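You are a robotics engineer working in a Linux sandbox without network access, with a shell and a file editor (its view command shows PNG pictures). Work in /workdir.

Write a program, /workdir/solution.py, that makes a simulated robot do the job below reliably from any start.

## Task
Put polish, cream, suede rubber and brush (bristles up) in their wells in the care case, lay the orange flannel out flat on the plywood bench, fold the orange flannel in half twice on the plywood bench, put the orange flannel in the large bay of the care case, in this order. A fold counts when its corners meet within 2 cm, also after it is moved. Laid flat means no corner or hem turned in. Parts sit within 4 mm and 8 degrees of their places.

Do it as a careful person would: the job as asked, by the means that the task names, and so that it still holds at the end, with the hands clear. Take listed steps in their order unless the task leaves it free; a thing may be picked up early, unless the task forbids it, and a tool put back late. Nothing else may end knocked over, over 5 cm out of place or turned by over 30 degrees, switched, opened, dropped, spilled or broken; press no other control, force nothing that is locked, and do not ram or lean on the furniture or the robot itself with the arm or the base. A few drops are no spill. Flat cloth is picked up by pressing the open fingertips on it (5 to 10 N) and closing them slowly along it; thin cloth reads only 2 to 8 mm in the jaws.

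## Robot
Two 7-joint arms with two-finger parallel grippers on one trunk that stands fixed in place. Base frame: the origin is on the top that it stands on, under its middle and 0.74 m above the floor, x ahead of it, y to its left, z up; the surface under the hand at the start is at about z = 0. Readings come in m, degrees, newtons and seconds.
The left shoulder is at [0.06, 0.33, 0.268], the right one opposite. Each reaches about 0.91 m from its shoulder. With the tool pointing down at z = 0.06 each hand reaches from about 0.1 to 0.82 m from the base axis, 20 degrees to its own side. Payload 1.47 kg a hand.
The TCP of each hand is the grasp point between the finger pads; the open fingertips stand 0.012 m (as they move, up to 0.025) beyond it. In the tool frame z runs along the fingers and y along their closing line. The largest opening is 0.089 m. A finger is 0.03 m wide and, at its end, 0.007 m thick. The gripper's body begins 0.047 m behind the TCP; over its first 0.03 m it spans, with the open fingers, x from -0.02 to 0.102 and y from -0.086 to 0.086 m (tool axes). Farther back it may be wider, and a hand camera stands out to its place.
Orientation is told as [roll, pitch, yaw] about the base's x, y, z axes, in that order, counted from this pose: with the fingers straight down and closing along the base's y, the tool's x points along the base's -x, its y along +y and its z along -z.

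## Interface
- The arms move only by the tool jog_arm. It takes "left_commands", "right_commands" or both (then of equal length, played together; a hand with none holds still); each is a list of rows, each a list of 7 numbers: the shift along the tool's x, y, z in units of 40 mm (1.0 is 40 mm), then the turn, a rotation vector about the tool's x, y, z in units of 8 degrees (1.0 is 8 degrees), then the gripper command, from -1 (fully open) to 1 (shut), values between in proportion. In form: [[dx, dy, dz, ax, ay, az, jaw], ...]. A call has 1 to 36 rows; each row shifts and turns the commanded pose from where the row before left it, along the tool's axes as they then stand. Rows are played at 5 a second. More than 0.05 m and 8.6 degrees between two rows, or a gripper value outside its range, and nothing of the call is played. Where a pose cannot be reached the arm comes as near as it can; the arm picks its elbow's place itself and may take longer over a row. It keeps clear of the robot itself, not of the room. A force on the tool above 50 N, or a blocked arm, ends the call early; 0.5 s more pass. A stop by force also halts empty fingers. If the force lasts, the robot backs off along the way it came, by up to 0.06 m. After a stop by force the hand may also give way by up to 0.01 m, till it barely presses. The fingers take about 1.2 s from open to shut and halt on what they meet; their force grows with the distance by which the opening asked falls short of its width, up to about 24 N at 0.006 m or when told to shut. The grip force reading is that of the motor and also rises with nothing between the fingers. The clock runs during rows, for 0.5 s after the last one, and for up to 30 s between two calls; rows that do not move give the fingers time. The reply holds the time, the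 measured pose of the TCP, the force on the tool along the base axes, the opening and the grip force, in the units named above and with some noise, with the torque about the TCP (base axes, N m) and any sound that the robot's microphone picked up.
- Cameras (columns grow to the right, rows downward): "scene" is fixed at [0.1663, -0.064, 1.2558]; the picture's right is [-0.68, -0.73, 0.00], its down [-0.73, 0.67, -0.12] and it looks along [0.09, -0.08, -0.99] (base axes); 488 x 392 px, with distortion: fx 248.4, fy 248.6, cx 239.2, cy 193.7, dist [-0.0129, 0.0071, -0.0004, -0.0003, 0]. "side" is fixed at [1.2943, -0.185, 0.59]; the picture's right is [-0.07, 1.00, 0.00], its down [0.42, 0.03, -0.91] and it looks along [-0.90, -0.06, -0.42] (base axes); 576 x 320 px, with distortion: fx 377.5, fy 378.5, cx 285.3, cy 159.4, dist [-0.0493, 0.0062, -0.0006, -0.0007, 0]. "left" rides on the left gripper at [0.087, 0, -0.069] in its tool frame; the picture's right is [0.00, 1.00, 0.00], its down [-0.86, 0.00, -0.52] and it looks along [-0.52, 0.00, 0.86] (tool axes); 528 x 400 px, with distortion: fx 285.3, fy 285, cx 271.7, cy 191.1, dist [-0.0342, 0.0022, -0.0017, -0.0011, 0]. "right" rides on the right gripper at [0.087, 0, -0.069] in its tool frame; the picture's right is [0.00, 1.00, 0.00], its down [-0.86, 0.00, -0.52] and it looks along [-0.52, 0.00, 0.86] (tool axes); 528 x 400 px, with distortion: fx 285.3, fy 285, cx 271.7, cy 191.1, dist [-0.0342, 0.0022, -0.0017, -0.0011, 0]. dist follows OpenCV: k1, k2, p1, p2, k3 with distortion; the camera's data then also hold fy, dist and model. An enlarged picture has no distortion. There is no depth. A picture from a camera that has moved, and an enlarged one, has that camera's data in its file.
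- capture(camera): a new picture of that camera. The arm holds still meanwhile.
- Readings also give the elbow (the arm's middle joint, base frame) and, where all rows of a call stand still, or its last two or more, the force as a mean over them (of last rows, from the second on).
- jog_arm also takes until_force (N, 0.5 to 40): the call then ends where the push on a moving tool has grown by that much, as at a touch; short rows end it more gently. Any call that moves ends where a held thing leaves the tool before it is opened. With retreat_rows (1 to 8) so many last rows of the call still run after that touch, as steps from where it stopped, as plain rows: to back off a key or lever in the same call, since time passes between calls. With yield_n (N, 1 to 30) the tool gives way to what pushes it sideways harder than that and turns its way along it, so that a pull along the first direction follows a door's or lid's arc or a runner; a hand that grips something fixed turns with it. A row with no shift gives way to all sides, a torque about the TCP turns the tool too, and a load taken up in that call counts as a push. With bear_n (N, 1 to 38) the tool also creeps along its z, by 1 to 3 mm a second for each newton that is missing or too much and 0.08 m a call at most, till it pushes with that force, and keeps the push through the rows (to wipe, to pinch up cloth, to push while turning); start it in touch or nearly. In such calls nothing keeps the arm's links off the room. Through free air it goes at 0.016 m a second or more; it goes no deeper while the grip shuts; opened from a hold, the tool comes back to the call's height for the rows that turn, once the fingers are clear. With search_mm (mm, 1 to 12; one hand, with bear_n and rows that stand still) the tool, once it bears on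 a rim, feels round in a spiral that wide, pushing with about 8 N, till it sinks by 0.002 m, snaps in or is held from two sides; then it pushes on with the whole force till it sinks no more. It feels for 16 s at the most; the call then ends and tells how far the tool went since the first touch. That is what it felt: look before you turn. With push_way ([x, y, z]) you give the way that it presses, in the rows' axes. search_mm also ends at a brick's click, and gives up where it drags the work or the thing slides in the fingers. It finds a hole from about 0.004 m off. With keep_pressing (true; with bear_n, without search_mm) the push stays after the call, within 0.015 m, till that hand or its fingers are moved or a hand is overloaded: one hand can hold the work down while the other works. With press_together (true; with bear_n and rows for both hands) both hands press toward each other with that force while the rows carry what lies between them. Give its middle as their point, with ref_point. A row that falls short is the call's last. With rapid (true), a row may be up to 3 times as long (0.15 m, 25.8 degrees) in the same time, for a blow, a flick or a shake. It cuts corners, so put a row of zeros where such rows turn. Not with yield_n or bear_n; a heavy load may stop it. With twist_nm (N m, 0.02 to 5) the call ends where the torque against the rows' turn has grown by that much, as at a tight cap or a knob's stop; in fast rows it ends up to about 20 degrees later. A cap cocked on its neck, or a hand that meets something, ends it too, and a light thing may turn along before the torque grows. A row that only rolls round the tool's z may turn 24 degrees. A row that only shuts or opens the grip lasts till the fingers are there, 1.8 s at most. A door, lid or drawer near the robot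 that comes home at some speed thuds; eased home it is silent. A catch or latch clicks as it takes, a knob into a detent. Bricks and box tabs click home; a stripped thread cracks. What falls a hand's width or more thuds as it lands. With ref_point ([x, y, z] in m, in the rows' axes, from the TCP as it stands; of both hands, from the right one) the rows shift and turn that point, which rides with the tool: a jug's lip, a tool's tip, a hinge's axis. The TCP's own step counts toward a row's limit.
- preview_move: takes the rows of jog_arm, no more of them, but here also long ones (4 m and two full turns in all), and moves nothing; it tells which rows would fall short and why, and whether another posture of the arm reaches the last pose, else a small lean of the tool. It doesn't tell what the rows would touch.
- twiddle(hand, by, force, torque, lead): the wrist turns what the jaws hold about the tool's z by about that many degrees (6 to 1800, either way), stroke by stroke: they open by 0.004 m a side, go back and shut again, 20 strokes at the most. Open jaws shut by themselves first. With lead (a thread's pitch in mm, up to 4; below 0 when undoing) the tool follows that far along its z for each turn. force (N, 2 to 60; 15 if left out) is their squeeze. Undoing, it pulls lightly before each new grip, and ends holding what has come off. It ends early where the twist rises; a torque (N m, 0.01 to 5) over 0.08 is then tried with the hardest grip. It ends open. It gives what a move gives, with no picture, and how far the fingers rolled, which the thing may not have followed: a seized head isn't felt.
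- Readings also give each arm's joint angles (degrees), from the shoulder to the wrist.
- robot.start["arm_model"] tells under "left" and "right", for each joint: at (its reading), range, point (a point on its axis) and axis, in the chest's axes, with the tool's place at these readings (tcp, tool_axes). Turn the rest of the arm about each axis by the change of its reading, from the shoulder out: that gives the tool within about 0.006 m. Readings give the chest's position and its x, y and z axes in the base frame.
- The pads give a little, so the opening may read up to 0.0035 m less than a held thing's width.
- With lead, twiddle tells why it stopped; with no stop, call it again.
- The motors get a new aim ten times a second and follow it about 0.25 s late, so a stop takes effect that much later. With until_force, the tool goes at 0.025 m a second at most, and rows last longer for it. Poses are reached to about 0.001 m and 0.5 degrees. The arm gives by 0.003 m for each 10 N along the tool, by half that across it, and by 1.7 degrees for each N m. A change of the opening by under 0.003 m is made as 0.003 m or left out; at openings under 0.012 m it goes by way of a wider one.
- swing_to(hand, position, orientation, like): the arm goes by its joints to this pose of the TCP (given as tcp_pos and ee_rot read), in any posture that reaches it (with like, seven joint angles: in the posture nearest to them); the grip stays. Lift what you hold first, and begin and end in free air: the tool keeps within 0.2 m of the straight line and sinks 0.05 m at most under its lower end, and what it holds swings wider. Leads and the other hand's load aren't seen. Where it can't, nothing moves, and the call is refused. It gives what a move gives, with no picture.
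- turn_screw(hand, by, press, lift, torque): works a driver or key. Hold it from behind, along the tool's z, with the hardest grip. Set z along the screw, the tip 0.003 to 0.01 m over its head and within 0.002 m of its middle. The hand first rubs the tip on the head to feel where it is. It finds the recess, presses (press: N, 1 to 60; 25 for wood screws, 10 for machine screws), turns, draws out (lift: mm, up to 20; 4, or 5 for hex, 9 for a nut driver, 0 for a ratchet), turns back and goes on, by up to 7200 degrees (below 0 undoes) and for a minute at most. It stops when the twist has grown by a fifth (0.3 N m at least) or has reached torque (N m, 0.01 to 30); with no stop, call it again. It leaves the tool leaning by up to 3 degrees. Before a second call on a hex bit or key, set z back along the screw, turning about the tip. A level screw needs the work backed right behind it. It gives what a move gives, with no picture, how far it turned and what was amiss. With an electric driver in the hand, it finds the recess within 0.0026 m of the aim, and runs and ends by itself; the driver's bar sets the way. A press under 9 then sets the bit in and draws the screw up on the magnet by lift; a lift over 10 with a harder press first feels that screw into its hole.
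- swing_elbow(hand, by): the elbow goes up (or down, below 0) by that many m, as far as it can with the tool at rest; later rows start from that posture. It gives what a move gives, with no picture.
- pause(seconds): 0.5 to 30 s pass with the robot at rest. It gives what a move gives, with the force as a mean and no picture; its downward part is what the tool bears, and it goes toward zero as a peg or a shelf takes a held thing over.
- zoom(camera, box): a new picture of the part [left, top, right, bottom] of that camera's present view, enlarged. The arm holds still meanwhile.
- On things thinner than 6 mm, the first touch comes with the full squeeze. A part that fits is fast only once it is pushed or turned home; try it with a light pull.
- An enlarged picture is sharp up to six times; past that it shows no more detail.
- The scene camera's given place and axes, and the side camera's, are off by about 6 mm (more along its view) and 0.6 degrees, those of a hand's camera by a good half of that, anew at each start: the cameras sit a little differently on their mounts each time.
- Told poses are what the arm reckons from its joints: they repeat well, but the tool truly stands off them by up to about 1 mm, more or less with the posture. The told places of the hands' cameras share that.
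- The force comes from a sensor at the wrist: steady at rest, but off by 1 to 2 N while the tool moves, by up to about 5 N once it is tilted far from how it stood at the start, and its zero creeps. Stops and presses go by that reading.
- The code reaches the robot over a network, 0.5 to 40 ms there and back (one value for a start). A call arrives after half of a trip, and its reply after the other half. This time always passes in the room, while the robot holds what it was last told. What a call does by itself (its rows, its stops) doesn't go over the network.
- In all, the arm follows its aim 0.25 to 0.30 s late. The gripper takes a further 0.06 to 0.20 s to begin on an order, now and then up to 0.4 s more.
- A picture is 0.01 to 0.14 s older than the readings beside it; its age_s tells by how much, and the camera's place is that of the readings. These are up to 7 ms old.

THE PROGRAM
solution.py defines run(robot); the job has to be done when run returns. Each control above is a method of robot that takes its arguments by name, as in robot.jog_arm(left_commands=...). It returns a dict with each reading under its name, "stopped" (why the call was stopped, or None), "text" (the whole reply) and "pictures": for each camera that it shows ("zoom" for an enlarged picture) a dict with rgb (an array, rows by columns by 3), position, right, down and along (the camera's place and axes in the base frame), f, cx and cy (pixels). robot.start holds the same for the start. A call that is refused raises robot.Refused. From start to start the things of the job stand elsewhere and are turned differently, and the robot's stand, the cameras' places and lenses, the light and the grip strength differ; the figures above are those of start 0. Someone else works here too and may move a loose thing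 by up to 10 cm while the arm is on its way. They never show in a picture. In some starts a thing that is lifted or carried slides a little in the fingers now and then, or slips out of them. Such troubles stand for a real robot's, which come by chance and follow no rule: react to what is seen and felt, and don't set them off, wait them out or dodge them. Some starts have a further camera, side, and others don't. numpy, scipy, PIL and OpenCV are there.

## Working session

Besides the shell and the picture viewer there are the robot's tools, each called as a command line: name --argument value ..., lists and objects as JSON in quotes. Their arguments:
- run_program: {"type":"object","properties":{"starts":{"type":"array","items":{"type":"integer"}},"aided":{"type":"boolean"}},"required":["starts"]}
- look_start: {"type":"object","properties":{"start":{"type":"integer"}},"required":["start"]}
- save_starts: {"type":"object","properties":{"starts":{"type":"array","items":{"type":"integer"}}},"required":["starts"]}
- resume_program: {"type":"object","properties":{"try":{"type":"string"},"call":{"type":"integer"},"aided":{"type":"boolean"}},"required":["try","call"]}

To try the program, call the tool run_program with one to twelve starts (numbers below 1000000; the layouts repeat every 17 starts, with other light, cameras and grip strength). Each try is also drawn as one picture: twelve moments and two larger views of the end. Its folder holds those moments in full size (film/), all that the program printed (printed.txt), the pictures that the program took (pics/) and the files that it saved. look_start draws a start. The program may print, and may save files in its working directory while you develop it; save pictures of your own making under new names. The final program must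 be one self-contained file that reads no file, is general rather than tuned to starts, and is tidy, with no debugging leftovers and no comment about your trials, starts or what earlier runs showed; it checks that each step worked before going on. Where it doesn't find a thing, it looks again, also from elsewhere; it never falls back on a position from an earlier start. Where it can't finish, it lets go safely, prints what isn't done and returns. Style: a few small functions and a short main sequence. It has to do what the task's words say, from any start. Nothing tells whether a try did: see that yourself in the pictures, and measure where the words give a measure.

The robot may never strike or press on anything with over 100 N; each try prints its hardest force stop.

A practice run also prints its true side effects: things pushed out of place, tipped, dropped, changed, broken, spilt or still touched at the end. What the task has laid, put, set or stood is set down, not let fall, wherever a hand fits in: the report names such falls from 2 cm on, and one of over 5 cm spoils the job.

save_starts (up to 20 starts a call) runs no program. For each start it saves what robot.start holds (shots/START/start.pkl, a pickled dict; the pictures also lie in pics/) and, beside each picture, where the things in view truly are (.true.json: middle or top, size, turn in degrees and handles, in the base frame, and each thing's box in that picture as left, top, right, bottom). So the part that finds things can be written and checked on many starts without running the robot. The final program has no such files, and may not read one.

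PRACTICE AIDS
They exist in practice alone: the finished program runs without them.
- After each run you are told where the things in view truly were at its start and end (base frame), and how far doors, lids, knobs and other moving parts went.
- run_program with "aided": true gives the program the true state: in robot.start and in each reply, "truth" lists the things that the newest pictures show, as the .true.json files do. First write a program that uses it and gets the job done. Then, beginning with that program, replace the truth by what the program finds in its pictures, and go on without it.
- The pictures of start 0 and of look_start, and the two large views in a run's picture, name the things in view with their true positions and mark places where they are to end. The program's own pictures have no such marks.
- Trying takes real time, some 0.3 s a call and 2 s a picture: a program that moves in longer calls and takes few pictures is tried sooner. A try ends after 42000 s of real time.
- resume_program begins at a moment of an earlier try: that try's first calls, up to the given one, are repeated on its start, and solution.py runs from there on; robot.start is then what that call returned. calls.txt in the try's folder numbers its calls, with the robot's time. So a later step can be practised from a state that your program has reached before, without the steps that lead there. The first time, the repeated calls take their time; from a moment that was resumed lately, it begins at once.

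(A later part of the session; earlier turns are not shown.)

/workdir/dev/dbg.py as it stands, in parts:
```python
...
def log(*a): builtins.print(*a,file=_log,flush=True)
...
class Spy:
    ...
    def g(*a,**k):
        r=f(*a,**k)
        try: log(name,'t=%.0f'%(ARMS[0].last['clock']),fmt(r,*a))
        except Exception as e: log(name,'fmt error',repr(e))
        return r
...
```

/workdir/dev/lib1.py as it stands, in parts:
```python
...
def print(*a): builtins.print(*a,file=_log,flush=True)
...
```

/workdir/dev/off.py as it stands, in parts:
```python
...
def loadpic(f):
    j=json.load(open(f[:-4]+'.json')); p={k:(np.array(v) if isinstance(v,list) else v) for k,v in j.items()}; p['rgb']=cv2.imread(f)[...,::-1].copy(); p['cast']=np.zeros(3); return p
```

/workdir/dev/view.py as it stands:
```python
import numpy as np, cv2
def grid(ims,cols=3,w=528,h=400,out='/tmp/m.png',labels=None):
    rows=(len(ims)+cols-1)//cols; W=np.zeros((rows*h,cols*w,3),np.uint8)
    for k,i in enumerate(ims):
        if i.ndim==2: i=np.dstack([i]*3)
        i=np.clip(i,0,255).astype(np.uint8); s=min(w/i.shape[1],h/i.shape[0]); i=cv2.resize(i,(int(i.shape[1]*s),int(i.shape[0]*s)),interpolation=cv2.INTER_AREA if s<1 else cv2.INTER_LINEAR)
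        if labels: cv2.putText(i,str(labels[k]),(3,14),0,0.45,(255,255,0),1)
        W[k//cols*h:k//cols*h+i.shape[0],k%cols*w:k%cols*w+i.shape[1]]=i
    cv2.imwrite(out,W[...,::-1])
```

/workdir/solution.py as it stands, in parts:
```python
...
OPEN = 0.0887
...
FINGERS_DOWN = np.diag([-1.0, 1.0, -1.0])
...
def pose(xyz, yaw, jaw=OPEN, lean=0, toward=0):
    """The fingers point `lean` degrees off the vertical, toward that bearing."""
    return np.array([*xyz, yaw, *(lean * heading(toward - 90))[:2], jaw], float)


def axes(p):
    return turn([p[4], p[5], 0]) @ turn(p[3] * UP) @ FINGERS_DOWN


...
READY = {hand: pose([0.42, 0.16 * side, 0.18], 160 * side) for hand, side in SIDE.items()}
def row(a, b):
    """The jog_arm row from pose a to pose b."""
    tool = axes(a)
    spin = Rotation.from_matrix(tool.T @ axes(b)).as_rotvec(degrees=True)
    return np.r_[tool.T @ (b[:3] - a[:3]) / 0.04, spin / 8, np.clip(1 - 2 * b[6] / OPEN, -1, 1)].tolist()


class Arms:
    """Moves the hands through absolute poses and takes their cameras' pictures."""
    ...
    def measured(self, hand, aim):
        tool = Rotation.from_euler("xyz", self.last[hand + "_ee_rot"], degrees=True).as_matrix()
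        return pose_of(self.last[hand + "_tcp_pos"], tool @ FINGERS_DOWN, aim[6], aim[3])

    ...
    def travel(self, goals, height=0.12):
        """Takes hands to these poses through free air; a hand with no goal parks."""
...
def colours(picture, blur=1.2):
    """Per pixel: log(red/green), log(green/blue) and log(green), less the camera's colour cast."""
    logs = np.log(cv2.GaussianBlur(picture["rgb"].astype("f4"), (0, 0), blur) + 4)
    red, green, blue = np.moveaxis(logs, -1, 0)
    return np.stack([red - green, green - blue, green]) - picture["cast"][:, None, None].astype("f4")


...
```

```bash
cd /workdir; for s in 0 1 6 12; do echo == $s; cut -c1-190 runs/012_start$s/log.txt; done
```

```text
== 0
measure_part t=44 ('brush', ([0.247, -0.172, 0.031], 14, [0.3, -1.7, 3.0, 0]))
measure_part t=53 ('rubber', ([0.292, -0.058, 0.024], 0, [0.3, 0.3, 0.0, 0]))
measure_part t=63 ('cream', ([0.285, 0.074, 0.022], 93, [0.0, 0.0, 2.2, 90]))
measure_part t=80 ('polish', ([0.272, -0.315, 0.024], 0, [0.0, 0.3, -0.5, 0]))
measure_part t=90 ('polish', ([0.272, -0.315, 0.024], 0, [0.2, 0.3, -0.5, 0]))
plan_carry t=93 left [0.27, -0.31, 0.05, 83.8, 0.0, -0.0] [90. -0.  0.] free 15.1 1.5
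pick t=104 (True, 0.0536)
  release at [ 0.5025 -0.0911  0.0566] [-0.4  0.2  0.5] 0.0536
measure_part t=119 ('polish', ([0.502, -0.091, 0.03], 0, [0.3, 0.6, -0.5, 0]))
measure_part t=128 ('cream', ([0.285, 0.076, 0.019], 85, [-0.1, 1.8, -1.1, 90]))
plan_carry t=130 left [0.28, 0.09, 0.04, 273.5, -33.16, -2.03] [159. -18. -49.] free 10.2 7.7
pick t=134 (False, 0.0887)
measure_part t=142 ('cream', ([0.285, 0.074, 0.021], 89, [0.3, 0.2, 1.4, 90]))
plan_carry t=144 left [0.28, 0.09, 0.04, 273.68, -36.47, -2.35] [157. -21. -48.] free 11.9 7.7
pick t=149 (False, 0.0887)
measure_part t=157 ('cream', ([0.285, 0.074, 0.021], 89, [0.2, 0.1, 1.2, 90]))
plan_carry t=159 left [0.28, 0.09, 0.04, 273.74, -36.74, -2.4] [155. -22. -47.] free 11.7 7.7
pick t=164 (False, 0.0887)
measure_part t=172 ('cream', ([0.285, 0.074, 0.021], 88, [0.1, 0.3, 1.4, 90]))
plan_carry t=175 left [0.28, 0.09, 0.04, 273.11, -36.27, -1.97] [154. -23. -47.] free 12.0 7.7
pick t=180 (False, 0.0887)
measure_part t=188 ('cream', ([0.285, 0.074, 0.021], 89, [0.1, 0.3, 1.0, 90]))
plan_carry t=190 left [0.28, 0.09, 0.04, 273.79, -36.86, -2.44] [178.  -2. -52.] free 11.5 7.7
pick t=195 (False, 0.0887)
measure_part t=203 ('cream', ([0.285, 0.074, 0.021], 89, [-0.0, 0.4, 1.4, 90]))
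plan_carry t=205 left [0.28, 0.09, 0.04, 273.32, -36.81, -2.13] [155. -22. -47.] free 11.9 7.7
pick t=210 (False, 0.0887)
measure_part t=219 ('cream', ([0.285, 0.074, 0.021], 88, [0.1, 0.3, 1.2, 90]))
plan_carry t=221 left [0.28, 0.09, 0.04, 273.08, -36.39, -1.96] [155. -22. -47.] free 11.8 7.7
pick t=226 (False, 0.0887)
measure_part t=234 ('cream', ([0.285, 0.074, 0.021], 88, [-0.1, 0.3, 1.1, 90]))
plan_carry t=236 left [0.28, 0.09, 0.04, 273.26, -35.86, -2.04] [179.  -0. -52.] free 11.8 7.7
pick t=241 (False, 0.0884)
measure_part t=249 ('cream', ([0.285, 0.074, 0.021], 88, [0.1, 0.4, 1.2, 90]))
plan_carry t=251 left [0.28, 0.09, 0.04, 273.25, -36.02, -2.04] [157. -20. -48.] free 11.9 7.7
pick t=257 (False, 0.0887)
measure_part t=265 ('cream', ([0.285, 0.074, 0.021], 89, [0.3, 0.4, 1.2, 90]))
plan_carry t=267 left [0.28, 0.09, 0.04, 273.78, -36.76, -2.43] [170.  -9. -51.] free 11.7 7.7
pick t=272 (False, 0.0887)
UNFINISHED the cream is not in its well
== 1
  SHORT t 37.6 left [  0.1607  -0.2122   0.1738 200.      -2.7362   7.5175   0.0887] [ 0.0279  0.017   0.0187 -5.607   0.8438  0.2561  0.    ] [78.1, 15.5, -5.5, 103.4, 10.7, 62.0, 82.2] [-0
  SHORT t 45.4 left [  0.1607  -0.2122   0.1738 200.      -2.7362   7.5175   0.0887] [ 0.0152  0.0255 -0.0013 -2.7811  0.3197 -0.7285  0.    ] [78.3, 14.0, -3.9, 109.1, 9.7, 56.7, 86.4] [-0.
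  SHORT t 54.0 left [ 0.1778 -0.2158  0.1537  0.      0.      5.      0.0887] [ 0.0353  0.0539  0.0041 23.4302  0.2413 -0.5351  0.    ] [81.4, 14.1, -11.0, 111.1, 8.2, 56.9, -90.6] [-0.1, -0
  SHORT t 64.6 left [ 0.1778 -0.2158  0.1537  0.      0.      5.      0.0887] [ 0.0333  0.0521  0.0031 22.0455  0.0167 -0.7851  0.    ] [81.4, 14.2, -10.7, 111.3, 7.9, 56.4, -91.4] [-0.2, -0
  SHORT t 79.0 left [  0.1589  -0.2226   0.1738 140.       5.1423   6.1284   0.0887] [  0.0041   0.0371  -0.0157 -18.4795 -16.0789   0.7269   0.    ] [140.4, 25.5, -70.7, 117.8, 44.0, 52.7, 
  SHORT t 86.2 left [  0.1589  -0.2226   0.1738 140.       5.1423   6.1284   0.0887] [ 0.043   0.0644  0.0004  3.4776 -1.0133 -1.2222  0.    ] [131.1, 33.3, -70.7, 105.1, 35.3, 73.2, 11.9] [
measure_part t=88 ('brush', None)
  SHORT t 99.6 left [ 0.179  -0.2159  0.1537  0.      0.      5.      0.0887] [  0.009    0.0406  -0.0172  32.6862 -16.4585   6.7247   0.    ] [101.6, 11.7, -31.3, 124.1, 36.7, 39.4, -103.3]
  SHORT t 110.0 left [ 0.179  -0.2159  0.1537  0.      0.      5.      0.0887] [ 0.0303  0.0514  0.003  21.5371  0.2029 -0.619   0.    ] [96.6, 15.8, -27.1, 110.7, 13.3, 57.5, -95.5] [-0.2, 
  SHORT t 112.5 left [  0.1625  -0.2159   0.1738 180.       0.       8.       0.0887] [   0.0468    0.0514   -0.0171 -158.4629    0.2029   -3.619     0.    ] [96.6, 15.8, -27.1, 110.7, 13.3,
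  SHORT t 121.6 left [  0.1625  -0.2159   0.1738 180.       0.       8.       0.0887] [ 0.0128  0.0217 -0.0011 -1.2872 -0.0349 -0.6974  0.    ] [93.0, 18.0, -20.3, 104.1, 15.0, 61.8, 64.8] [
  SHORT t 124.1 left [  0.1538  -0.2263   0.1738 100.       7.8785   1.3892   0.0887] [ 0.0209  0.0303 -0.0012 76.1128 -7.582   5.9075  0.    ] [92.7, 18.5, -19.8, 103.4, 14.8, 62.4, 62.5] [
  SHORT t 131.3 left [  0.1538  -0.2263   0.1738 100.       7.8785   1.3892   0.0887] [ 0.037   0.0518 -0.0001  8.4266 -0.8595 -0.3092  0.    ] [94.8, 19.1, -21.6, 101.7, 6.5, 67.6, -0.7] [-
measure_part t=131 ('brush', None)
  SHORT t 167.5 left [  0.42     0.48     0.22   180.       0.      -0.       0.0887] [ -0.4425  -0.3421  -0.0906 -54.4712 -37.5403 -22.1806   0.    ] [175.1, -58.8, -17.8, 181.2, -56.8, 82.
  SHORT t 167.5 right [  -0.0693   -0.0953    0.1192 -120.       41.5692  -24.        0.0887] [  0.4283  -0.3368   0.088  -52.4546 -36.628   20.9184   0.    ] [-5.9, -31.5, -15.2, 148.9, -2.
  SHORT t 169.7 left [  0.42     0.16     0.18   160.       0.      -0.       0.0887] [ -0.4418  -0.0216  -0.0497 -34.4712 -37.5403 -22.1806   0.    ] [175.1, -59.5, -17.6, 181.3, -56.4, 82.
  SHORT t 169.7 right [   0.42     -0.16      0.18   -160.        0.       -0.        0.0887] [ -0.056   -0.2497   0.0249 -11.4761   4.7374  -2.63     0.    ] [-4.2, -31.4, -12.7, 149.4, -1.
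  SHORT t 172.7 left [  0.42     0.48     0.22   180.       0.      -0.       0.0887] [ -0.4414  -0.3403  -0.0898 -54.0475 -36.9834 -22.1458   0.    ] [175.1, -59.6, -17.6, 181.1, -55.8, 83.
  SHORT t 172.7 right [  -0.0693   -0.0953    0.1192 -120.       41.5692  -24.        0.0887] [  0.4048  -0.2931   0.0802 -48.1067 -34.4829  19.8612   0.    ] [-3.6, -40.1, -13.0, 156.2, -0.
  SHORT t 176.0 left [  0.0938   0.0416   0.1192  20.     -16.417   45.1052   0.0887] [ -0.1129   0.0976   0.0115 105.0815 -20.4558 -67.462    0.    ] [174.7, -60.3, -17.6, 181.3, -55.9, 83.
  SHORT t 176.0 right [   0.42     -0.48      0.22   -180.        0.       -0.        0.0887] [-0.0802  0.0868 -0.0196 11.463   6.7824 -3.8377  0.    ] [-3.8, -38.5, -13.2, 155.0, -0.8, 60.7
  SHORT t 178.3 left [  0.42     0.16     0.18   160.       0.      -0.       0.0887] [ -0.4375  -0.0209  -0.0486 -34.4185 -36.6763 -22.6777   0.    ] [174.9, -60.7, -17.9, 181.3, -55.8, 84.
  SHORT t 178.3 right [   0.42     -0.16      0.18   -160.        0.       -0.        0.0887] [-0.0735 -0.2139  0.0187 -8.0819  6.0686 -3.6316  0.    ] [-2.1, -37.8, -10.5, 155.1, 0.3, 59.7,
  SHORT t 181.7 left [  0.0938   0.0416   0.1192  20.     -16.417   45.1052   0.0887] [ -0.109    0.0978   0.0122 105.2422 -19.4089 -68.2392   0.    ] [174.4, -60.9, -18.3, 181.0, -55.5, 84.
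  SHORT t 181.7 right [   0.42     -0.48      0.22   -180.        0.       -0.        0.0887] [-0.0688  0.1004 -0.0197 11.4181  6.0367 -3.6844  0.    ] [-2.4, -36.5, -11.0, 154.1, 0.2, 59.5,
  STOP t 184.5 stopped in row 8 (left hand): the arm was blocked; the commanded pose is now the measured one
  SHORT t 187.5 left [  0.0742  -0.07     0.1192 -40.      30.8538  36.7701   0.0887] [  -0.1196    0.1368    0.0055 -179.5994  -46.2381  -68.0804    0.    ] [151.9, -19.4, -17.0, 156.6, -43
  SHORT t 187.5 right [   0.42     -0.48      0.22   -180.        0.       -0.        0.0887] [-0.0316  0.0463 -0.0091  5.2386  2.7436 -1.4562  0.    ] [-5.4, -24.4, -12.8, 143.2, -2.5, 60.2
  SHORT t 192.6 left [  0.42     0.16     0.18   160.       0.      -0.       0.0887] [ -0.4687  -0.036   -0.0866  54.4621 -19.5604 -29.0664   0.    ] [95.2, -41.5, 59.6, 169.9, 2.7, 47.2, 1
  SHORT t 192.6 right [   0.42     -0.16      0.18   -160.        0.       -0.        0.0887] [ -0.0168  -0.2109   0.025  -11.5818   1.7728  -1.052    0.    ] [-1.0, -23.6, -6.4, 144.0, -0.8
  SHORT t 198.3 left [  0.0742  -0.07     0.1192 -40.      30.8538  36.7701   0.0887] [ -0.0867   0.139    0.0042 168.718  -36.8666 -47.0324   0.    ] [101.8, -34.0, 12.7, 166.4, -6.6, 45.5,
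  SHORT t 198.3 right [   0.42     -0.48      0.22   -180.        0.       -0.        0.0887] [-0.0109  0.0695 -0.0101  5.7118  1.582  -0.7464  0.    ] [-3.6, -21.0, -9.6, 140.7, -2.0, 59.6,
measure_part t=198 ('brush', None)
  SHORT t 201.4 left [  0.156   -0.0429   0.1936  60.     -30.3109  17.5      0.0887] [ -0.1522   0.1017  -0.0638  61.9138  22.0348 -25.2134   0.    ] [101.4, -36.5, 7.2, 167.9, -8.1, 43.1, 
  SHORT t 201.4 right [   0.42     -0.48      0.22   -180.        0.       -0.        0.0887] [-0.0041  0.0287 -0.0038  2.3009  0.5076 -0.1798  0.    ] [-6.0, -17.6, -12.2, 136.6, -3.6, 60.7
UNFINISHED the brush was not found
== 6
  SHORT t 36.0 left [  0.2638  -0.15     0.2438 180.       0.       8.       0.0887] [ 0.0039 -0.0008  0.0017  0.4283 -0.4579  0.0969  0.    ] [32.1, 14.5, 35.3, 98.7, -0.7, 72.2, 67.5] [0.0
measure_part t=44 ('brush', ([0.224, -0.196, 0.028], 16, [2.4, -0.8, 0.1, 0]))
  SHORT t 47.2 left [ 0.2001 -0.1498  0.2237 60.     -4.3301  2.5     0.0887] [ 0.0071 -0.0051 -0.0143 -0.0089  0.0135  0.2234  0.    ] [8.0, 13.7, 67.8, 114.1, -10.6, 57.6, -39.7] [-0.2, 0.
  SHORT t 55.7 left [ 0.2001 -0.1498  0.2237 60.     -4.3301  2.5     0.0887] [ 0.0016  0.0057 -0.0017  1.1958  0.1721 -0.0999  0.    ] [2.0, 8.7, 72.8, 115.6, -5.7, 58.6, -41.6] [-0.1, -0.3
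measure_part t=65 ('rubber', ([0.138, -0.055, 0.016], 90, [-0.2, -0.4, 0.0, 90]))
measure_part t=76 ('cream', ([0.141, 0.021, 0.054], 164, [3.5, 3.5, 32.9, 0]))
  SHORT t 80.2 left [ 0.2002 -0.1498  0.2237 40.     -3.2139  3.8302  0.0887] [-0.0035  0.018  -0.0073 -0.1044  0.0835  0.0698  0.    ] [35.0, 2.1, 37.0, 117.5, 3.9, 59.1, -70.1] [0.1, -0.1,
  SHORT t 90.1 left [ 0.2002 -0.1498  0.2237 40.     -3.2139  3.8302  0.0887] [ 0.0062  0.0093 -0.003   3.47    0.3496  0.2064  0.    ] [35.0, 4.7, 36.7, 114.2, 2.3, 60.6, -66.1] [-0.2, 0.2,
  SHORT t 106.9 left [  0.2128  -0.3072   0.1738 -40.      -5.1423  -6.1284   0.0887] [ 0.041   0.0933  0.0016 39.8239  0.9374  1.337   0.    ] [63.6, 19.4, 8.8, 102.4, -7.7, 53.2, -104.0] [
  SHORT t 118.8 left [  0.2128  -0.3072   0.1738 -40.      -5.1423  -6.1284   0.0887] [ 0.0398  0.0957  0.0005 40.2209  1.072   1.1084  0.    ] [65.0, 19.0, 7.3, 103.1, -7.3, 52.9, -103.8] [
measure_part t=119 ('polish', ([0.221, -0.316, 0.024], 0, [-1.0, -0.9, -0.5, 0]))
  SHORT t 133.9 left [  0.2129  -0.3091   0.1683 -40.      -5.1423  -6.1284   0.0887] [ 0.0415  0.0937  0.0018 39.5407  1.3128  1.3554  0.    ] [77.4, 20.2, -6.7, 102.0, -1.2, 52.7, -108.6] 
  SHORT t 145.8 left [  0.2129  -0.3091   0.1683 -40.      -5.1423  -6.1284   0.0887] [ 0.0409  0.0909 -0.0002 38.9253  1.0593  1.2     0.    ] [77.7, 20.6, -6.9, 101.9, -1.2, 52.2, -109.1] 
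measure_part t=146 ('polish', ([0.221, -0.316, 0.024], 0, [-0.8, -1.0, -0.5, 0]))
plan_carry t=148 left [0.22, -0.32, 0.05, 99.58, -0.0, 0.0] [90.  0. -0.] free 13.5 1.5
pick t=158 (True, 0.0532)
  release at [ 0.4518 -0.0928  0.057 ] [-0.4 -0.1  0.4] 0.0532
measure_part t=173 ('polish', ([0.452, -0.092, 0.03], 0, [0.0, -0.7, -0.5, 0]))
measure_part t=184 ('cream', ([0.138, 0.018, 0.021], 0, [-0.3, -0.3, 0.0, 0]))
plan_carry t=187 left [0.14, 0.02, 0.05, 226.53, 0.0, -0.0] [240.  -0.   0.] free 12.5 5.0
pick t=197 (True, 0.04)
  release at [ 0.4514 -0.0278  0.0652] [-0.3 -0.2  0. ] 0.04
measure_part t=212 ('cream', ([0.452, -0.027, 0.038], 0, [-0.4, -0.5, 0.0, 0]))
measure_part t=221 ('rubber', ([0.138, -0.055, 0.016], 90, [-0.1, -0.4, 0.0, 90]))
plan_carry t=224 left [0.16, -0.06, 0.03, 0.07, -0.06, 52.0] [  0.   0. -38.] free 7.2 4.5
pick t=233 (True, 0.0484)
  release at [ 0.3555 -0.2151  0.0504] [-0.6  0.3  0.4] 0.0484
  SHORT t 243.2 left [  0.331   -0.2153   0.0818   0.2689   0.3481 -37.9989   0.056 ] [ 0.0064  0.0007 -0.0086  0.0002  0.0004 -0.1     0.    ] [66.3, 34.3, 7.7, 102.2, -59.3, 48.9, -64.5] [
measure_part t=252 ('rubber', ([0.372, -0.215, 0.029], 0, [-1.1, -0.9, 0.0, 180]))
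plan_carry t=254 left [0.37, -0.21, 0.05, -0.2, -0.0, -0.0] [-0.  0.  0.] free 16.6 4.3
pick t=264 (True, 0.048)
  release at [ 0.3214 -0.0614  0.0538] [-0.5 -0.3  0.5] 0.048
measure_part t=279 ('rubber', ([0.322, -0.061, 0.029], 0, [0.1, -0.3, 0.0, 180]))
measure_part t=288 ('brush', ([0.223, -0.196, 0.027], 17, [1.0, -0.6, -1.0, 0]))
plan_carry t=290 left [0.22, -0.2, 0.05, 90.3, -1.79, -16.51] [90. -0.  0.] free 3.0 12.0
  SHORT t 295.9 left [  0.1973  -0.1929   0.1137  90.3033  -1.788  -16.5126   0.0887] [ 0.0147  0.0095  0.0139 12.5835  1.1806  0.0923  0.    ] [68.7, 17.2, 10.7, 114.2, -26.2, 48.0, 19.2] [
  SHORT t 303.3 left [  0.1973  -0.1929   0.1137  90.3033  -1.788  -16.5126   0.0887] [0.0062 0.0129 0.0074 2.0882 0.322  0.6447 0.    ] [67.2, 16.6, 12.7, 116.4, -26.7, 46.0, 10.1] [-0.1, 0
pick t=303 (False, 0.0889)
measure_part t=311 ('brush', ([0.224, -0.196, 0.028], 16, [1.5, -0.6, -0.2, 0]))
plan_carry t=313 left [0.22, -0.2, 0.05, 89.79, -1.48, -16.06] [90.  0.  0.] free 4.2 12.0
  SHORT t 318.9 left [  0.1985  -0.1933   0.1148  89.7897  -1.4845 -16.0624   0.0887] [ 0.0132  0.0096  0.0118 12.3573  1.6579 -0.1473  0.    ] [70.7, 17.8, 8.7, 113.3, -25.0, 48.8, 17.7] [-
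  SHORT t 328.6 left [  0.1985  -0.1933   0.1148  89.7897  -1.4845 -16.0624   0.0887] [ 0.0061  0.0128  0.0061  2.0861 -0.0259  0.311   0.    ] [68.8, 16.7, 10.8, 116.3, -25.9, 45.8, 8.9] [-
pick t=329 (False, 0.0889)
measure_part t=337 ('brush', ([0.223, -0.195, 0.028], 14, [0.9, -0.4, -0.3, 0]))
plan_carry t=339 left [0.22, -0.2, 0.05, 89.47, -0.78, -14.29] [90.  0.  0.] free 5.2 12.0
  SHORT t 345.3 left [  0.2006  -0.1942   0.1154  89.4732  -0.7782 -14.294    0.0887] [0.0097 0.0063 0.0095 8.6724 0.7614 0.1547 0.    ] [70.7, 18.4, 8.2, 112.4, -22.2, 48.6, 11.3] [-0.1, 0.
  SHORT t 352.7 left [  0.2006  -0.1942   0.1154  89.4732  -0.7782 -14.294    0.0887] [0.0042 0.0086 0.0066 1.5365 0.1144 0.3813 0.    ] [69.3, 17.8, 10.0, 114.0, -22.8, 47.3, 5.2] [-0.2, 0.
pick t=353 (False, 0.0889)
measure_part t=361 ('brush', ([0.224, -0.196, 0.028], 16, [1.5, -0.7, 0.3, 0]))
plan_carry t=363 left [0.22, -0.2, 0.05, 89.72, -1.28, -16.03] [90.  0.  0.] free 4.7 12.0
  SHORT t 368.4 left [  0.1985  -0.1937   0.1152  89.7152  -1.2819 -16.0276   0.0887] [ 0.0139  0.0102  0.0124 12.6096  1.5422  0.1322  0.    ] [73.3, 17.5, 5.8, 113.3, -23.5, 48.7, 16.6] [-
  SHORT t 376.0 left [  0.1985  -0.1937   0.1152  89.7152  -1.2819 -16.0276   0.0887] [0.0074 0.0117 0.0064 2.3026 0.2088 0.4842 0.    ] [74.1, 16.9, 5.1, 115.6, -23.3, 45.9, 7.1] [-0.3, 0.2
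pick t=376 (False, 0.0889)
measure_part t=384 ('brush', ([0.223, -0.195, 0.028], 12, [0.8, -0.3, 0.3, 0]))
plan_carry t=386 left [0.22, -0.2, 0.05, 89.35, -0.39, -12.37] [90.  0.  0.] free 6.9 12.0
  SHORT t 391.8 left [  0.2034  -0.1947   0.1166  89.3475  -0.3889 -12.3656   0.0887] [ 0.0046  0.0029  0.0054  4.0292  0.4207 -0.1536  0.    ] [70.8, 19.3, 8.0, 111.5, -20.0, 48.6, 4.9] [-0
  SHORT t 395.1 left [  0.2109  -0.195    0.0825  89.3475  -0.3889 -12.3656   0.05  ] [-0.0026  0.0024  0.0266  2.5387 -0.012   0.0466  0.    ] [36.9, 28.1, 46.1, 110.5, -40.9, 53.9, 17.0] [
  SHORT t 396.4 left [  0.2184  -0.1952   0.0483  89.3475  -0.3889 -12.3656   0.05  ] [-0.01    0.0026  0.0608  2.5387 -0.012   0.0466  0.    ] [36.9, 28.1, 46.1, 110.5, -40.9, 53.9, 17.0] [
  release at [ 0.2084 -0.1926  0.1091] [-0.1 -0.1 -0.2] 0.0
  SHORT t 402.4 left [  0.1999  -0.1923   0.1482  91.8862  -0.4009 -12.3191   0.05  ] [ 0.0078 -0.0004 -0.0372  0.      0.      0.      0.    ] [36.9, 27.9, 46.3, 110.5, -40.6, 54.1, 16.9] [
pick t=402 (False, 0.0499)
measure_part t=410 ('brush', ([0.223, -0.195, 0.028], 12, [0.6, -0.3, -0.1, 0]))
plan_carry t=412 left [0.22, -0.19, 0.05, 89.32, -0.93, -11.74] [90.  0.  0.] free 6.7 12.0
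pick t=422 (True, 0.0343)
  release at [ 0.3721 -0.2138  0.0543] [-0.5  0.3  0.9] 0.0343
measure_part t=444 ('brush', None)
measure_part t=460 ('brush', None)
measure_part t=463 ('brush', None)
measure_part t=480 ('brush', ([0.375, -0.213, 0.033], 15, [2.1, 0.4, 0.3, 0]))
plan_carry t=483 left [0.37, -0.21, 0.05, 88.78, 2.97, -14.89] [90. -0. -0.] free 4.8 12.0
pick t=493 (True, 0.0348)
  release at [ 0.3723 -0.2134  0.0555] [-0.6  0.4 -0.4] 0.0341
measure_part t=514 ('brush', None)
measure_part t=530 ('brush', None)
measure_part t=534 ('brush', None)
measure_part t=556 ('brush', None)
measure_part t=574 ('brush', None)
UNFINISHED the brush was not found
== 12
  SHORT t 35.8 left [  0.2638  -0.15     0.2438 180.       0.       8.       0.0887] [ 0.0008  0.      0.0044  0.3273 -0.4421 -0.2023  0.    ] [44.5, 12.4, 21.5, 99.0, 3.0, 72.4, 65.0] [0.1,
  SHORT t 41.4 left [  0.2001  -0.1738   0.1738 120.       6.9282   4.       0.0887] [ 0.003   0.0044 -0.0003 24.7059 -3.0806  1.6077  0.    ] [50.8, 17.7, 24.1, 104.5, -3.1, 64.6, 40.4] [0.
  SHORT t 44.0 left [ 0.2084 -0.1412  0.1537 60.     -4.3301  2.5     0.0887] [-0.0053 -0.0282  0.0198 84.7059  8.1777  3.1077  0.    ] [50.8, 17.7, 24.1, 104.5, -3.1, 64.6, 40.4] [0.0, 0.2,
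measure_part t=52 ('brush', ([0.198, -0.164, 0.028], 0, [-0.9, -0.1, 0.0, 0]))
  SHORT t 54.5 left [ 0.2001 -0.1498  0.2237 60.     -4.3301  2.5     0.0887] [ 0.0076  0.0079 -0.0582  0.2    -0.0087 -0.0151  0.    ] [49.0, 6.9, 22.8, 120.9, 1.4, 49.3, -49.1] [-0.1, 0.3,
  SHORT t 63.7 left [ 0.2001 -0.1498  0.2237 60.     -4.3301  2.5     0.0887] [ 0.0069  0.0085 -0.0019  3.0918  0.2293 -0.195   0.    ] [47.6, 2.9, 24.0, 115.8, 2.7, 58.4, -46.6] [0.0, -0.1,
measure_part t=78 ('rubber', ([0.141, 0.04, 0.012], 0, [-0.3, 0.1, 0.0, 0]))
measure_part t=99 ('cream', ([0.146, -0.031, 0.026], 22, [-0.7, 0.2, -0.5, 22]))
  SHORT t 105.5 left [ 0.2262 -0.2878  0.1537 80.     -4.924   0.8682  0.0887] [ 0.0139  0.0472  0.037  32.689   3.027   2.8909  0.    ] [35.1, 34.6, 47.6, 87.6, -22.4, 68.0, 18.2] [-0.2, 0.
  SHORT t 114.9 left [ 0.2262 -0.2878  0.1537 80.     -4.924   0.8682  0.0887] [0.0059 0.0143 0.001  2.2872 0.1085 0.0859 0.    ] [38.4, 40.3, 47.3, 86.7, -30.2, 61.9, -6.7] [-0.1, 0.1, 0.3]
  SHORT t 122.3 left [  0.2134  -0.3076   0.1738 -40.      -5.1423  -6.1284   0.0887] [  0.0337   0.0438  -0.0327  66.2577 -16.361   15.6094   0.    ] [45.2, 26.6, 26.3, 106.1, 9.8, 33.6, -9
  SHORT t 134.3 left [  0.2134  -0.3076   0.1738 -40.      -5.1423  -6.1284   0.0887] [ 0.0426  0.0976 -0.0006 41.3353  1.1595  1.4303  0.    ] [49.3, 20.6, 24.6, 102.8, -14.6, 53.9, -98.3] 
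  SHORT t 136.8 left [  0.2321  -0.3144   0.1738 180.       0.       8.       0.0887] [   0.0239    0.1044   -0.0006 -178.6647   -3.9828  -12.698     0.    ] [49.3, 20.7, 24.6, 102.8, -14.6,
measure_part t=146 ('polish', ([0.221, -0.315, 0.024], 0, [-1.0, -0.3, -0.5, 0]))
  SHORT t 157.7 left [  0.2129  -0.3085   0.1683 -40.      -5.1423  -6.1284   0.0887] [  0.0331   0.0441  -0.032   65.7484 -16.3858  15.3071   0.    ] [49.6, 26.2, 21.6, 106.3, 13.1, 33.0, -
  SHORT t 169.0 left [  0.2129  -0.3085   0.1683 -40.      -5.1423  -6.1284   0.0887] [ 0.0437  0.0979  0.0023 42.0349  1.1135  1.4783  0.    ] [54.1, 20.2, 19.1, 103.0, -12.2, 53.1, -99.2] 
  SHORT t 171.5 left [  0.2316  -0.3153   0.1683 180.       0.       8.       0.0887] [   0.025     0.1047    0.0023 -177.9651   -4.0288  -12.65      0.    ] [54.1, 20.2, 19.1, 103.0, -12.2,
measure_part t=182 ('polish', ([0.221, -0.315, 0.024], 0, [-1.2, -0.4, -0.5, 0]))
plan_carry t=185 left [0.22, -0.32, 0.05, 97.5, 0.0, 0.0] [90. -0. -0.] free 13.7 1.5
pick t=194 (True, 0.0535)
  release at [ 0.4516 -0.0935  0.0563] [-0.4  0.   0.6] 0.0535
measure_part t=209 ('polish', ([0.452, -0.093, 0.03], 0, [-0.5, 0.1, -0.5, 0]))
measure_part t=217 ('cream', ([0.146, -0.031, 0.025], 21, [-1.1, 0.2, -0.8, 22]))
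plan_carry t=220 right [0.14, -0.03, 0.05, -174.01, -3.02, 5.0] [-180.    0.   26.] free 16.8 22.4
pick t=231 (True, 0.0391)
  release at [ 0.373  -0.2133  0.067 ] [-0.2  0.   0.4] 0.0391
measure_part t=247 ('cream', ([0.372, -0.214, 0.038], 0, [0.1, 0.2, 0.0, 0]))
plan_carry t=249 right [0.37, -0.21, 0.07, -85.53, -0.0, -0.0] [-90.   0.   0.] free 26.4 8.5
pick t=257 (True, 0.0396)
  STOP t 258.6 stopped in row 5 (right hand): the held thing left the tool; the commanded pose is now the measured one
  release at [ 0.4099 -0.1267  0.0663] [0.5 0.3 0.6] 0.0
measure_part t=268 ('cream', None)
measure_part t=277 ('cream', ([0.382, -0.201, 0.072], 163, [-0.0, 4.8, 33.6, 0]))
UNFINISHED no hand has room to move the cream
```

```bash
cd /workdir; cat dev/off.py dev/mont.py dev/tp.py dev/kin.py; ls runs/012_start0/pics | wc -l; ls runs/012_start0/pics | tail -12; ls runs/012_start6/pics | tail -40 | grep png | tr '\n' ' '; grep -n "preview" -A3 runs/005_start1/log.txt | head; head -c 1500 runs/012_start6/calls.txt
```

```text
import os,sys,pickle,glob,json,time
sys.path.insert(0,'/workdir/dev')
from view import grid
for _f in sorted(glob.glob('/workdir/src/p*.py')): exec(open(_f).read())
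np.set_printoptions(precision=3, suppress=True, linewidth=200)
def loadpic(f):
    j=json.load(open(f[:-4]+'.json')); p={k:(np.array(v) if isinstance(v,list) else v) for k,v in j.items()}; p['rgb']=cv2.imread(f)[...,::-1].copy(); p['cast']=np.zeros(3); return p
import sys
from PIL import Image, ImageDraw
def mont(files,out,cols=3,w=528,h=400):
    rows=(len(files)+cols-1)//cols
    W=Image.new('RGB',(cols*w,rows*h))
    for k,f in enumerate(files):
        i=Image.open(f).convert('RGB'); s=min(w/i.width,h/i.height); i=i.resize((int(i.width*s),int(i.height*s)),Image.LANCZOS)
        ImageDraw.Draw(i).text((2,2),'/'.join(f.split('/')[-3::2]),fill=(255,255,0))
        W.paste(i,(k%cols*w,k//cols*h))
    W.save(out)
if __name__=='__main__':
    a=sys.argv[1:]; cols=3; w,h=528,400
    if a[0].isdigit(): cols=int(a.pop(0))
    if a[0].isdigit(): w=int(a.pop(0)); h=w*400//528
    mont(a,'/tmp/m.png',cols,w,h)
exec(open('/workdir/dev/off.py').read())
N={'red polish tin':'polish','blue cream jar':'cream','grey suede rubber':'rubber','shoe brush':'brush'}
ims=[]
for tn,n in N.items():
  if len(sys.argv)>1 and n not in sys.argv: continue
  for s in (0,1,2,4,6,7,8,11,12,13,15,16):
    D,T=pickle.load(open(f'/tmp/cal{s}.pkl','rb')); t=T[tn]; c=np.array(t['centre']); S=[]
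    P=[d[2] for d in D if d[0]==tn]
    if any(norm((p['position']-c)[:2])>0.13 for p in P): continue
    for p in P:
        O=[o for o in outlines(n,p) if norm((o[1]-c)[:2])<0.03]
        if O: S.append((p,O[0][0]))
        else: im=p['rgb'].copy(); im[part_mask(n,p)]//=2; ims.append(im)
    if len(S)<2: print(n,s,'missing'); continue
    t0=time.time(); m,f,e=fit_part(n,c+[.004,-.003,.005],S)
    print(n,s,((m-c)*1e3).round(1),'yaw %.1f'%(wrap(bearing(f[:,0])-t['yaw'],180) if n in BLOCKS else bearing(f[:,2])),'tilt %.0f/%d misfit %.2f t %.1f'%(tilt(f[:,2]),t['tilt'],e,time.time()-t0))
    if e>0.35 or norm(m-c)>0.002:
        for p,hull in S:
            im=p['rgb'].copy(); cv2.polylines(im,[cv2.convexHull(hull.astype(np.int32))],True,(0,255,0),1)
            for q in project(p,model_points(n,m,f,p['position'])[0]): cv2.circle(im,tuple(q.astype(int)),2,(255,255,0),-1)
            ims.append(im[40:360,104:424])
if ims: grid(ims[:32],8,230,230)
import numpy as np, pickle
from scipy.spatial.transform import Rotation as Rot
M=pickle.load(open('/workdir/shots/0/start.pkl','rb'))['arm_model']
def fk(h,q):
    m=M[h]; R=np.eye(3); t=np.zeros(3); pts=[]; ax=[]
    for p,a,q0,qi in zip(m['point'],m['axis'],m['at'],q):
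        p=np.array(p); a=np.array(a)/np.linalg.norm(a); pts.append(R@p+t+[0,0,.268]); ax.append(R@a)
        r=Rot.from_rotvec(a*(qi-q0),degrees=True).as_matrix(); t=t+R@(p-r@p); R=R@r
    return R@np.array(m['tcp'])+t+[0,0,.268], R@np.array(m['tool_axes']).T, np.array(pts), np.array(ax)
178
199_left.json
199_left.png
201_zoom.json
201_zoom.png
203_zoom.json
203_zoom.png
205_zoom.json
205_zoom.png
207_zoom.json
207_zoom.png
210_left.json
210_left.png
378_zoom.png 380_zoom.png 382_zoom.png 384_zoom.png 386_zoom.png 388_zoom.png 390_right.png 392_left.png 394_zoom.png 397_zoom.png 399_right.png 401_right.png 404_left.png 406_left.png 408_right.png 410_left.png 412_right.png 414_right.png 417_right.png 420_left.png 1 5.9 s jog_arm
2 5.9 s capture
3 7.7 s jog_arm
4 7.7 s zoom
5 9.6 s jog_arm
6 9.6 s zoom
7 13.0 s jog_arm
8 13.0 s zoom
9 16.8 s jog_arm
10 16.8 s zoom
11 22.3 s jog_arm
12 22.3 s zoom
13 25.7 s jog_arm
14 25.7 s zoom
15 29.6 s jog_arm
16 29.6 s zoom
17 34.5 s jog_arm
18 36.0 s pause
19 36.0 s capture
20 37.8 s jog_arm
21 37.9 s zoom
22 40.8 s jog_arm
23 40.9 s zoom
24 43.8 s jog_arm
25 43.8 s zoom
26 45.6 s jog_arm
27 47.2 s pause
28 50.5 s jog_arm
29 54.2 s jog_arm
30 55.7 s pause
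31 55.7 s capture
32 58.1 s jog_arm
33 58.1 s zoom
34 60.3 s jog_arm
35 60.3 s zoom
36 64.9 s jog_arm
37 64.9 s zoom
38 67.5 s jog_arm
39 67.5 s capture
40 69.8 s jog_arm
41 69.8 s zoom
42 74.4 s jog_arm
43 74.4 s zoom
44 76.2 s jog_arm
45 76.2 s zoom
46 78.7 s jog_arm
47 80.2 s pause
48 84.2 s jog_arm
49 88.6 s jog_arm
50 90.1 s pause
51 92.3 s jog_arm
52 92.3 s capture
53 94.5 s jog_arm
54 94.5 s zoom
55 96.7 s jog_arm
56 96.8 s zoom
57 104.6 s jog_arm
58 105.4 s jog_arm
59 106.9 s pause
60 111.9 s jog_arm
61 117.2 s jog_arm
62 118.8 s pause
63 121.5 s jog_arm
64 121.5 s zoom
65 123.6 s jog_arm
66 123.7 s zoom
67 131.7 s jog_arm
68 132.4 s jog_arm
69 133.9 s pause
70 138.9 s jog_arm
71 144.3 s jog_arm
72 145.8 s pause
73 148.4 s jog_arm
74 148.4 s zoom
75 152.4 s jog_arm
76 152.4 s capture
77 154.6 s jog_arm
78 156.6 s jog_arm
79 158.4 s jog_arm
80 161.7 s jog_arm
81 162.5 s jog_arm
82 164.5 s jog_arm
83 165.7 s jog_arm
84 166.8 s jog_arm
85 168.3 s jog_arm
86 168.3 s zoom
87 170.1 s jog_arm
88
```

```bash
cd /workdir; python dev/mont.py 4 400 runs/012_start0/pics/{199_left,210_left,207_zoom}.png runs/012_start6/pics/{378_zoom,380_zoom,382_zoom,384_zoom,394_zoom}.png; python - <<E
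import pickle
M=pickle.load(open('/workdir/shots/0/start.pkl','rb'))['arm_model']
print(M)
E
```

```text
{'left': {'at': [10.5, 14.13, 26.67, 85.15, -6.4, 82.22, -142.67], 'range': [[-175.0, 175.0], [-116.0, 118.0], [-175.0, 175.0], [-3.0, 181.0], [-175.0, 175.0], [-95.0, 178.0], [-175.0, 175.0]], 'point': [[0.06, 0.33, 0.0], [0.06, 0.33, 0.0], [0.1303, 0.317, 0.2842], [0.1708, 0.2855, 0.2727], [0.4541, 0.0803, 0.3027], [0.4541, 0.0803, 0.3027], [0.5146, 0.0342, 0.2057]], 'axis': [[0.0, 0.0, -1.0], [0.1822, 0.9833, 0.0], [-0.24, 0.0445, -0.9698], [0.5907, 0.7994, -0.1095], [-0.7879, 0.6008, 0.1353], [0.6064, 0.7951, 0.0009], [-0.0006, -0.0007, 1.0]], 'slides': [False, False, False, False, False, False, False], 'tcp': [0.5147, 0.0343, 0.0559], 'tool_axes': [[-1.0, 0.0, -0.0006], [0.0, 1.0, 0.0007], [0.0006, 0.0007, -1.0]]}, 'right': {'at': [66.58, -51.69, -35.47, 126.14, -27.47, 98.63, -141.83], 'range': [[-175.0, 175.0], [-116.0, 118.0], [-175.0, 175.0], [-3.0, 181.0], [-175.0, 175.0], [-95.0, 178.0], [-175.0, 175.0]], 'point': [[0.06, -0.33, 0.0], [0.06, -0.33, 0.0], [-0.0314, -0.541, 0.1817], [0.0071, -0.5288, 0.2152], [0.2869, -0.3534, 0.3348], [0.2869, -0.3534, 0.3348], [0.3466, -0.3063, 0.2378]], 'axis': [[0.0, 0.0, 1.0], [-0.9176, 0.3974, 0.0], [-0.3118, -0.72, 0.6199], [-0.6044, 0.6538, 0.4553], [0.776, 0.6125, 0.1505], [-0.6195, 0.785, -0.0008], [0.0009, -0.0003, -1.0]], 'slides': [False, False, False, False, False, False, False], 'tcp': [0.3468, -0.3064, 0.088], 'tool_axes': [[-1.0, -0.002, -0.0009], [-0.002, 1.0, -0.0003], [0.0009, -0.0003, -1.0]]}}
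```

View /tmp/m.png

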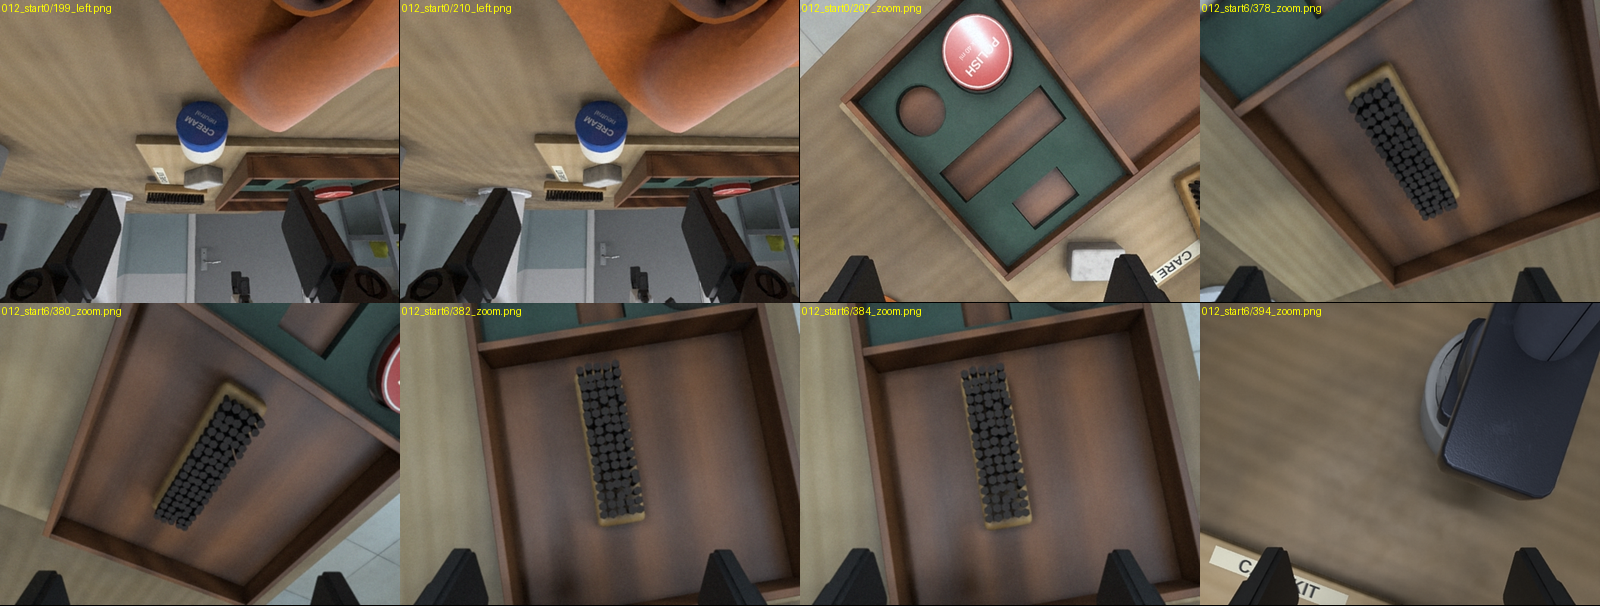

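```bash
cd /workdir; cat > dev/x4.py <<'E'
import time
def run(robot):
    arms=Arms(robot); arms.travel({})
    def prev(hand,p,n=1):
        P=np.linspace(arms.at[hand],p,n+1)
        t=time.time(); r=robot.preview_move(**{hand+'_commands':[row(a,b) for a,b in zip(P,P[1:])]})
        log('PREV',hand,p[:6],n,'%.1fs'%(time.time()-t),{k:v for k,v in r.items() if k not in('text','pictures')},r['text'][:700])
    A=[np.array([0.1607,-0.2122,0.1738,200,-2.7,7.5,OPEN]),np.array([0.2128,-0.3072,0.1738,-40,-5.1,-6.1,OPEN]),np.array([0.2001,-0.1498,0.2237,60,-4.3,2.5,OPEN]),pose([0.22,-0.32,0.05],90),pose([0.1973,-0.1929,0.1137],90.3,OPEN,16.5,0)]
    arms.travel({'left':READY['left']})
    for p in A: prev('left',p,4)
    for p in A:
        arms.travel({'left':READY['left']})
        rot=Rotation.from_matrix(axes(p)@FINGERS_DOWN).as_euler('xyz',degrees=True)
        t=time.time()
        try:
            r=robot.swing_to(hand='left',position=p[:3].tolist(),orientation=rot.tolist()); arms.last=r; arms.at['left']=arms.measured('left',p)
            log('SWING',p[:6],'%.1fs'%(time.time()-t),r['clock'],arms.at['left']-p,r['left_joint angles'],r['stopped'],r['text'][:300].split('clock')[0])
        except robot.Refused as e: log('REFUSED',p[:6],e)
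    log(robot.preview_move.__doc__)
E
cat src/p[1-4].py dev/dbg.py dev/x4.py > solution.py
cat > /tmp/t.py <<'E'
exec(open('/workdir/dev/off.py').read())
for f in sorted(glob.glob('/workdir/runs/012_start6/pics/*zoom.png'))[::4]:
    p=loadpic(f); c=colours(p); g=(c[0]<-0.12)&(c[1]>-0.08)&(c[1]<0.3); b=(abs(c[0]-0.12)<0.06)&(abs(c[1]-0.17)<0.06)
    print(f[-12:],'median %.2f'%np.median(c[2]),'green %.2f'%(np.median(c[2][g]) if g.sum()>2000 else 0),'bench %.2f'%(np.median(c[2][b]) if b.sum()>2000 else 0),end=' | ')
E
python /tmp/t.py
```

```text
005_zoom.png median 4.54 green 4.39 bench 4.76 | 015_zoom.png median 4.43 green 4.29 bench 4.69 | 028_zoom.png median 4.53 green 4.30 bench 4.59 | 046_zoom.png median 4.57 green 0.00 bench 4.57 | 067_zoom.png median 4.60 green 0.00 bench 4.63 | 093_zoom.png median 4.55 green 4.41 bench 4.76 | 114_zoom.png median 4.61 green 4.41 bench 4.64 | 135_zoom.png median 4.62 green 4.26 bench 4.73 | 144_zoom.png median 4.71 green 0.00 bench 4.74 | 165_zoom.png median 4.37 green 4.29 bench 4.62 | 185_zoom.png median 4.49 green 4.16 bench 4.84 | 194_zoom.png median 4.46 green 0.00 bench 4.50 | 208_zoom.png median 4.52 green 0.00 bench 4.56 | 224_zoom.png median 4.50 green 0.00 bench 4.54 | 238_zoom.png median 4.60 green 0.00 bench 4.64 | 252_zoom.png median 4.46 green 0.00 bench 4.50 | 271_zoom.png median 4.47 green 0.00 bench 4.51 | 291_zoom.png median 4.32 green 4.25 bench 4.67 | 302_zoom.png median 4.28 green 4.08 bench 4.74 | 310_zoom.png median 4.39 green 4.30 bench 4.77 | 321_zoom.png median 4.37 green 4.34 bench 4.66 | 329_zoom.png median 4.57 green 4.27 bench 4.75 | 348_zoom.png median 4.34 green 4.31 bench 4.62 | 359_zoom.png median 4.40 green 4.28 bench 4.79 | 367_zoom.png median 4.37 green 4.19 bench 4.80 | 378_zoom.png median 4.35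 green 4.32 bench 4.72 | 386_zoom.png median 4.30 green 4.21 bench 4.59 | 
```

run_program --starts '[6]' --aided true

```text
start 6: the program ran to its end; ended at 22 s after 17 calls; force stops 0; side effects: none; picture: runs/013_start6/film.png
truly, at the start (base frame, m): red polish tin middle [0.222, -0.315, 0.025], turned 90.0 degrees; blue cream jar middle [0.138, 0.018, 0.021], turned 156.0 degrees; shoe brush middle [0.222, -0.195, 0.028], turned 90.0 degrees; grey suede rubber middle [0.138, -0.055, 0.016], turned -90.0 degrees; orange flannel middle [0.274, 0.186, 0.016], its own corners [[0.365, 0.192, 0.001], [0.273, 0.252, 0.002], [0.18, 0.205, 0.01], [0.352, 0.089, 0.003]], 30% lying open; plywood bench top [0.152, -0.21, 0.0], turned 90.0 degrees; large bay of the care case top [0.392, -0.232, 0.017], turned 90.0 degrees; wooden care case middle [0.392, -0.16, 0.027], turned 90.0 degrees; care kit board middle [0.337, -0.16, 0.006], turned 90.0 degrees
truly, at the end (base frame, m): red polish tin middle [0.222, -0.315, 0.025], turned 90.0 degrees; blue cream jar middle [0.138, 0.018, 0.021], turned 156.0 degrees; shoe brush middle [0.222, -0.195, 0.028], turned 90.0 degrees; grey suede rubber middle [0.138, -0.055, 0.016], turned -90.0 degrees; orange flannel middle [0.274, 0.186, 0.016], its own corners [[0.365, 0.192, 0.001], [0.273, 0.252, 0.002], [0.18, 0.205, 0.01], [0.352, 0.089, 0.003]], 30% lying open; plywood bench top [0.152, -0.21, 0.0], turned 90.0 degrees; large bay of the care case top [0.392, -0.232, 0.017], turned 90.0 degrees; wooden care case middle [0.392, -0.16, 0.027], turned 90.0 degrees; care kit board middle [0.337, -0.16, 0.006], turned 90.0 degrees
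```

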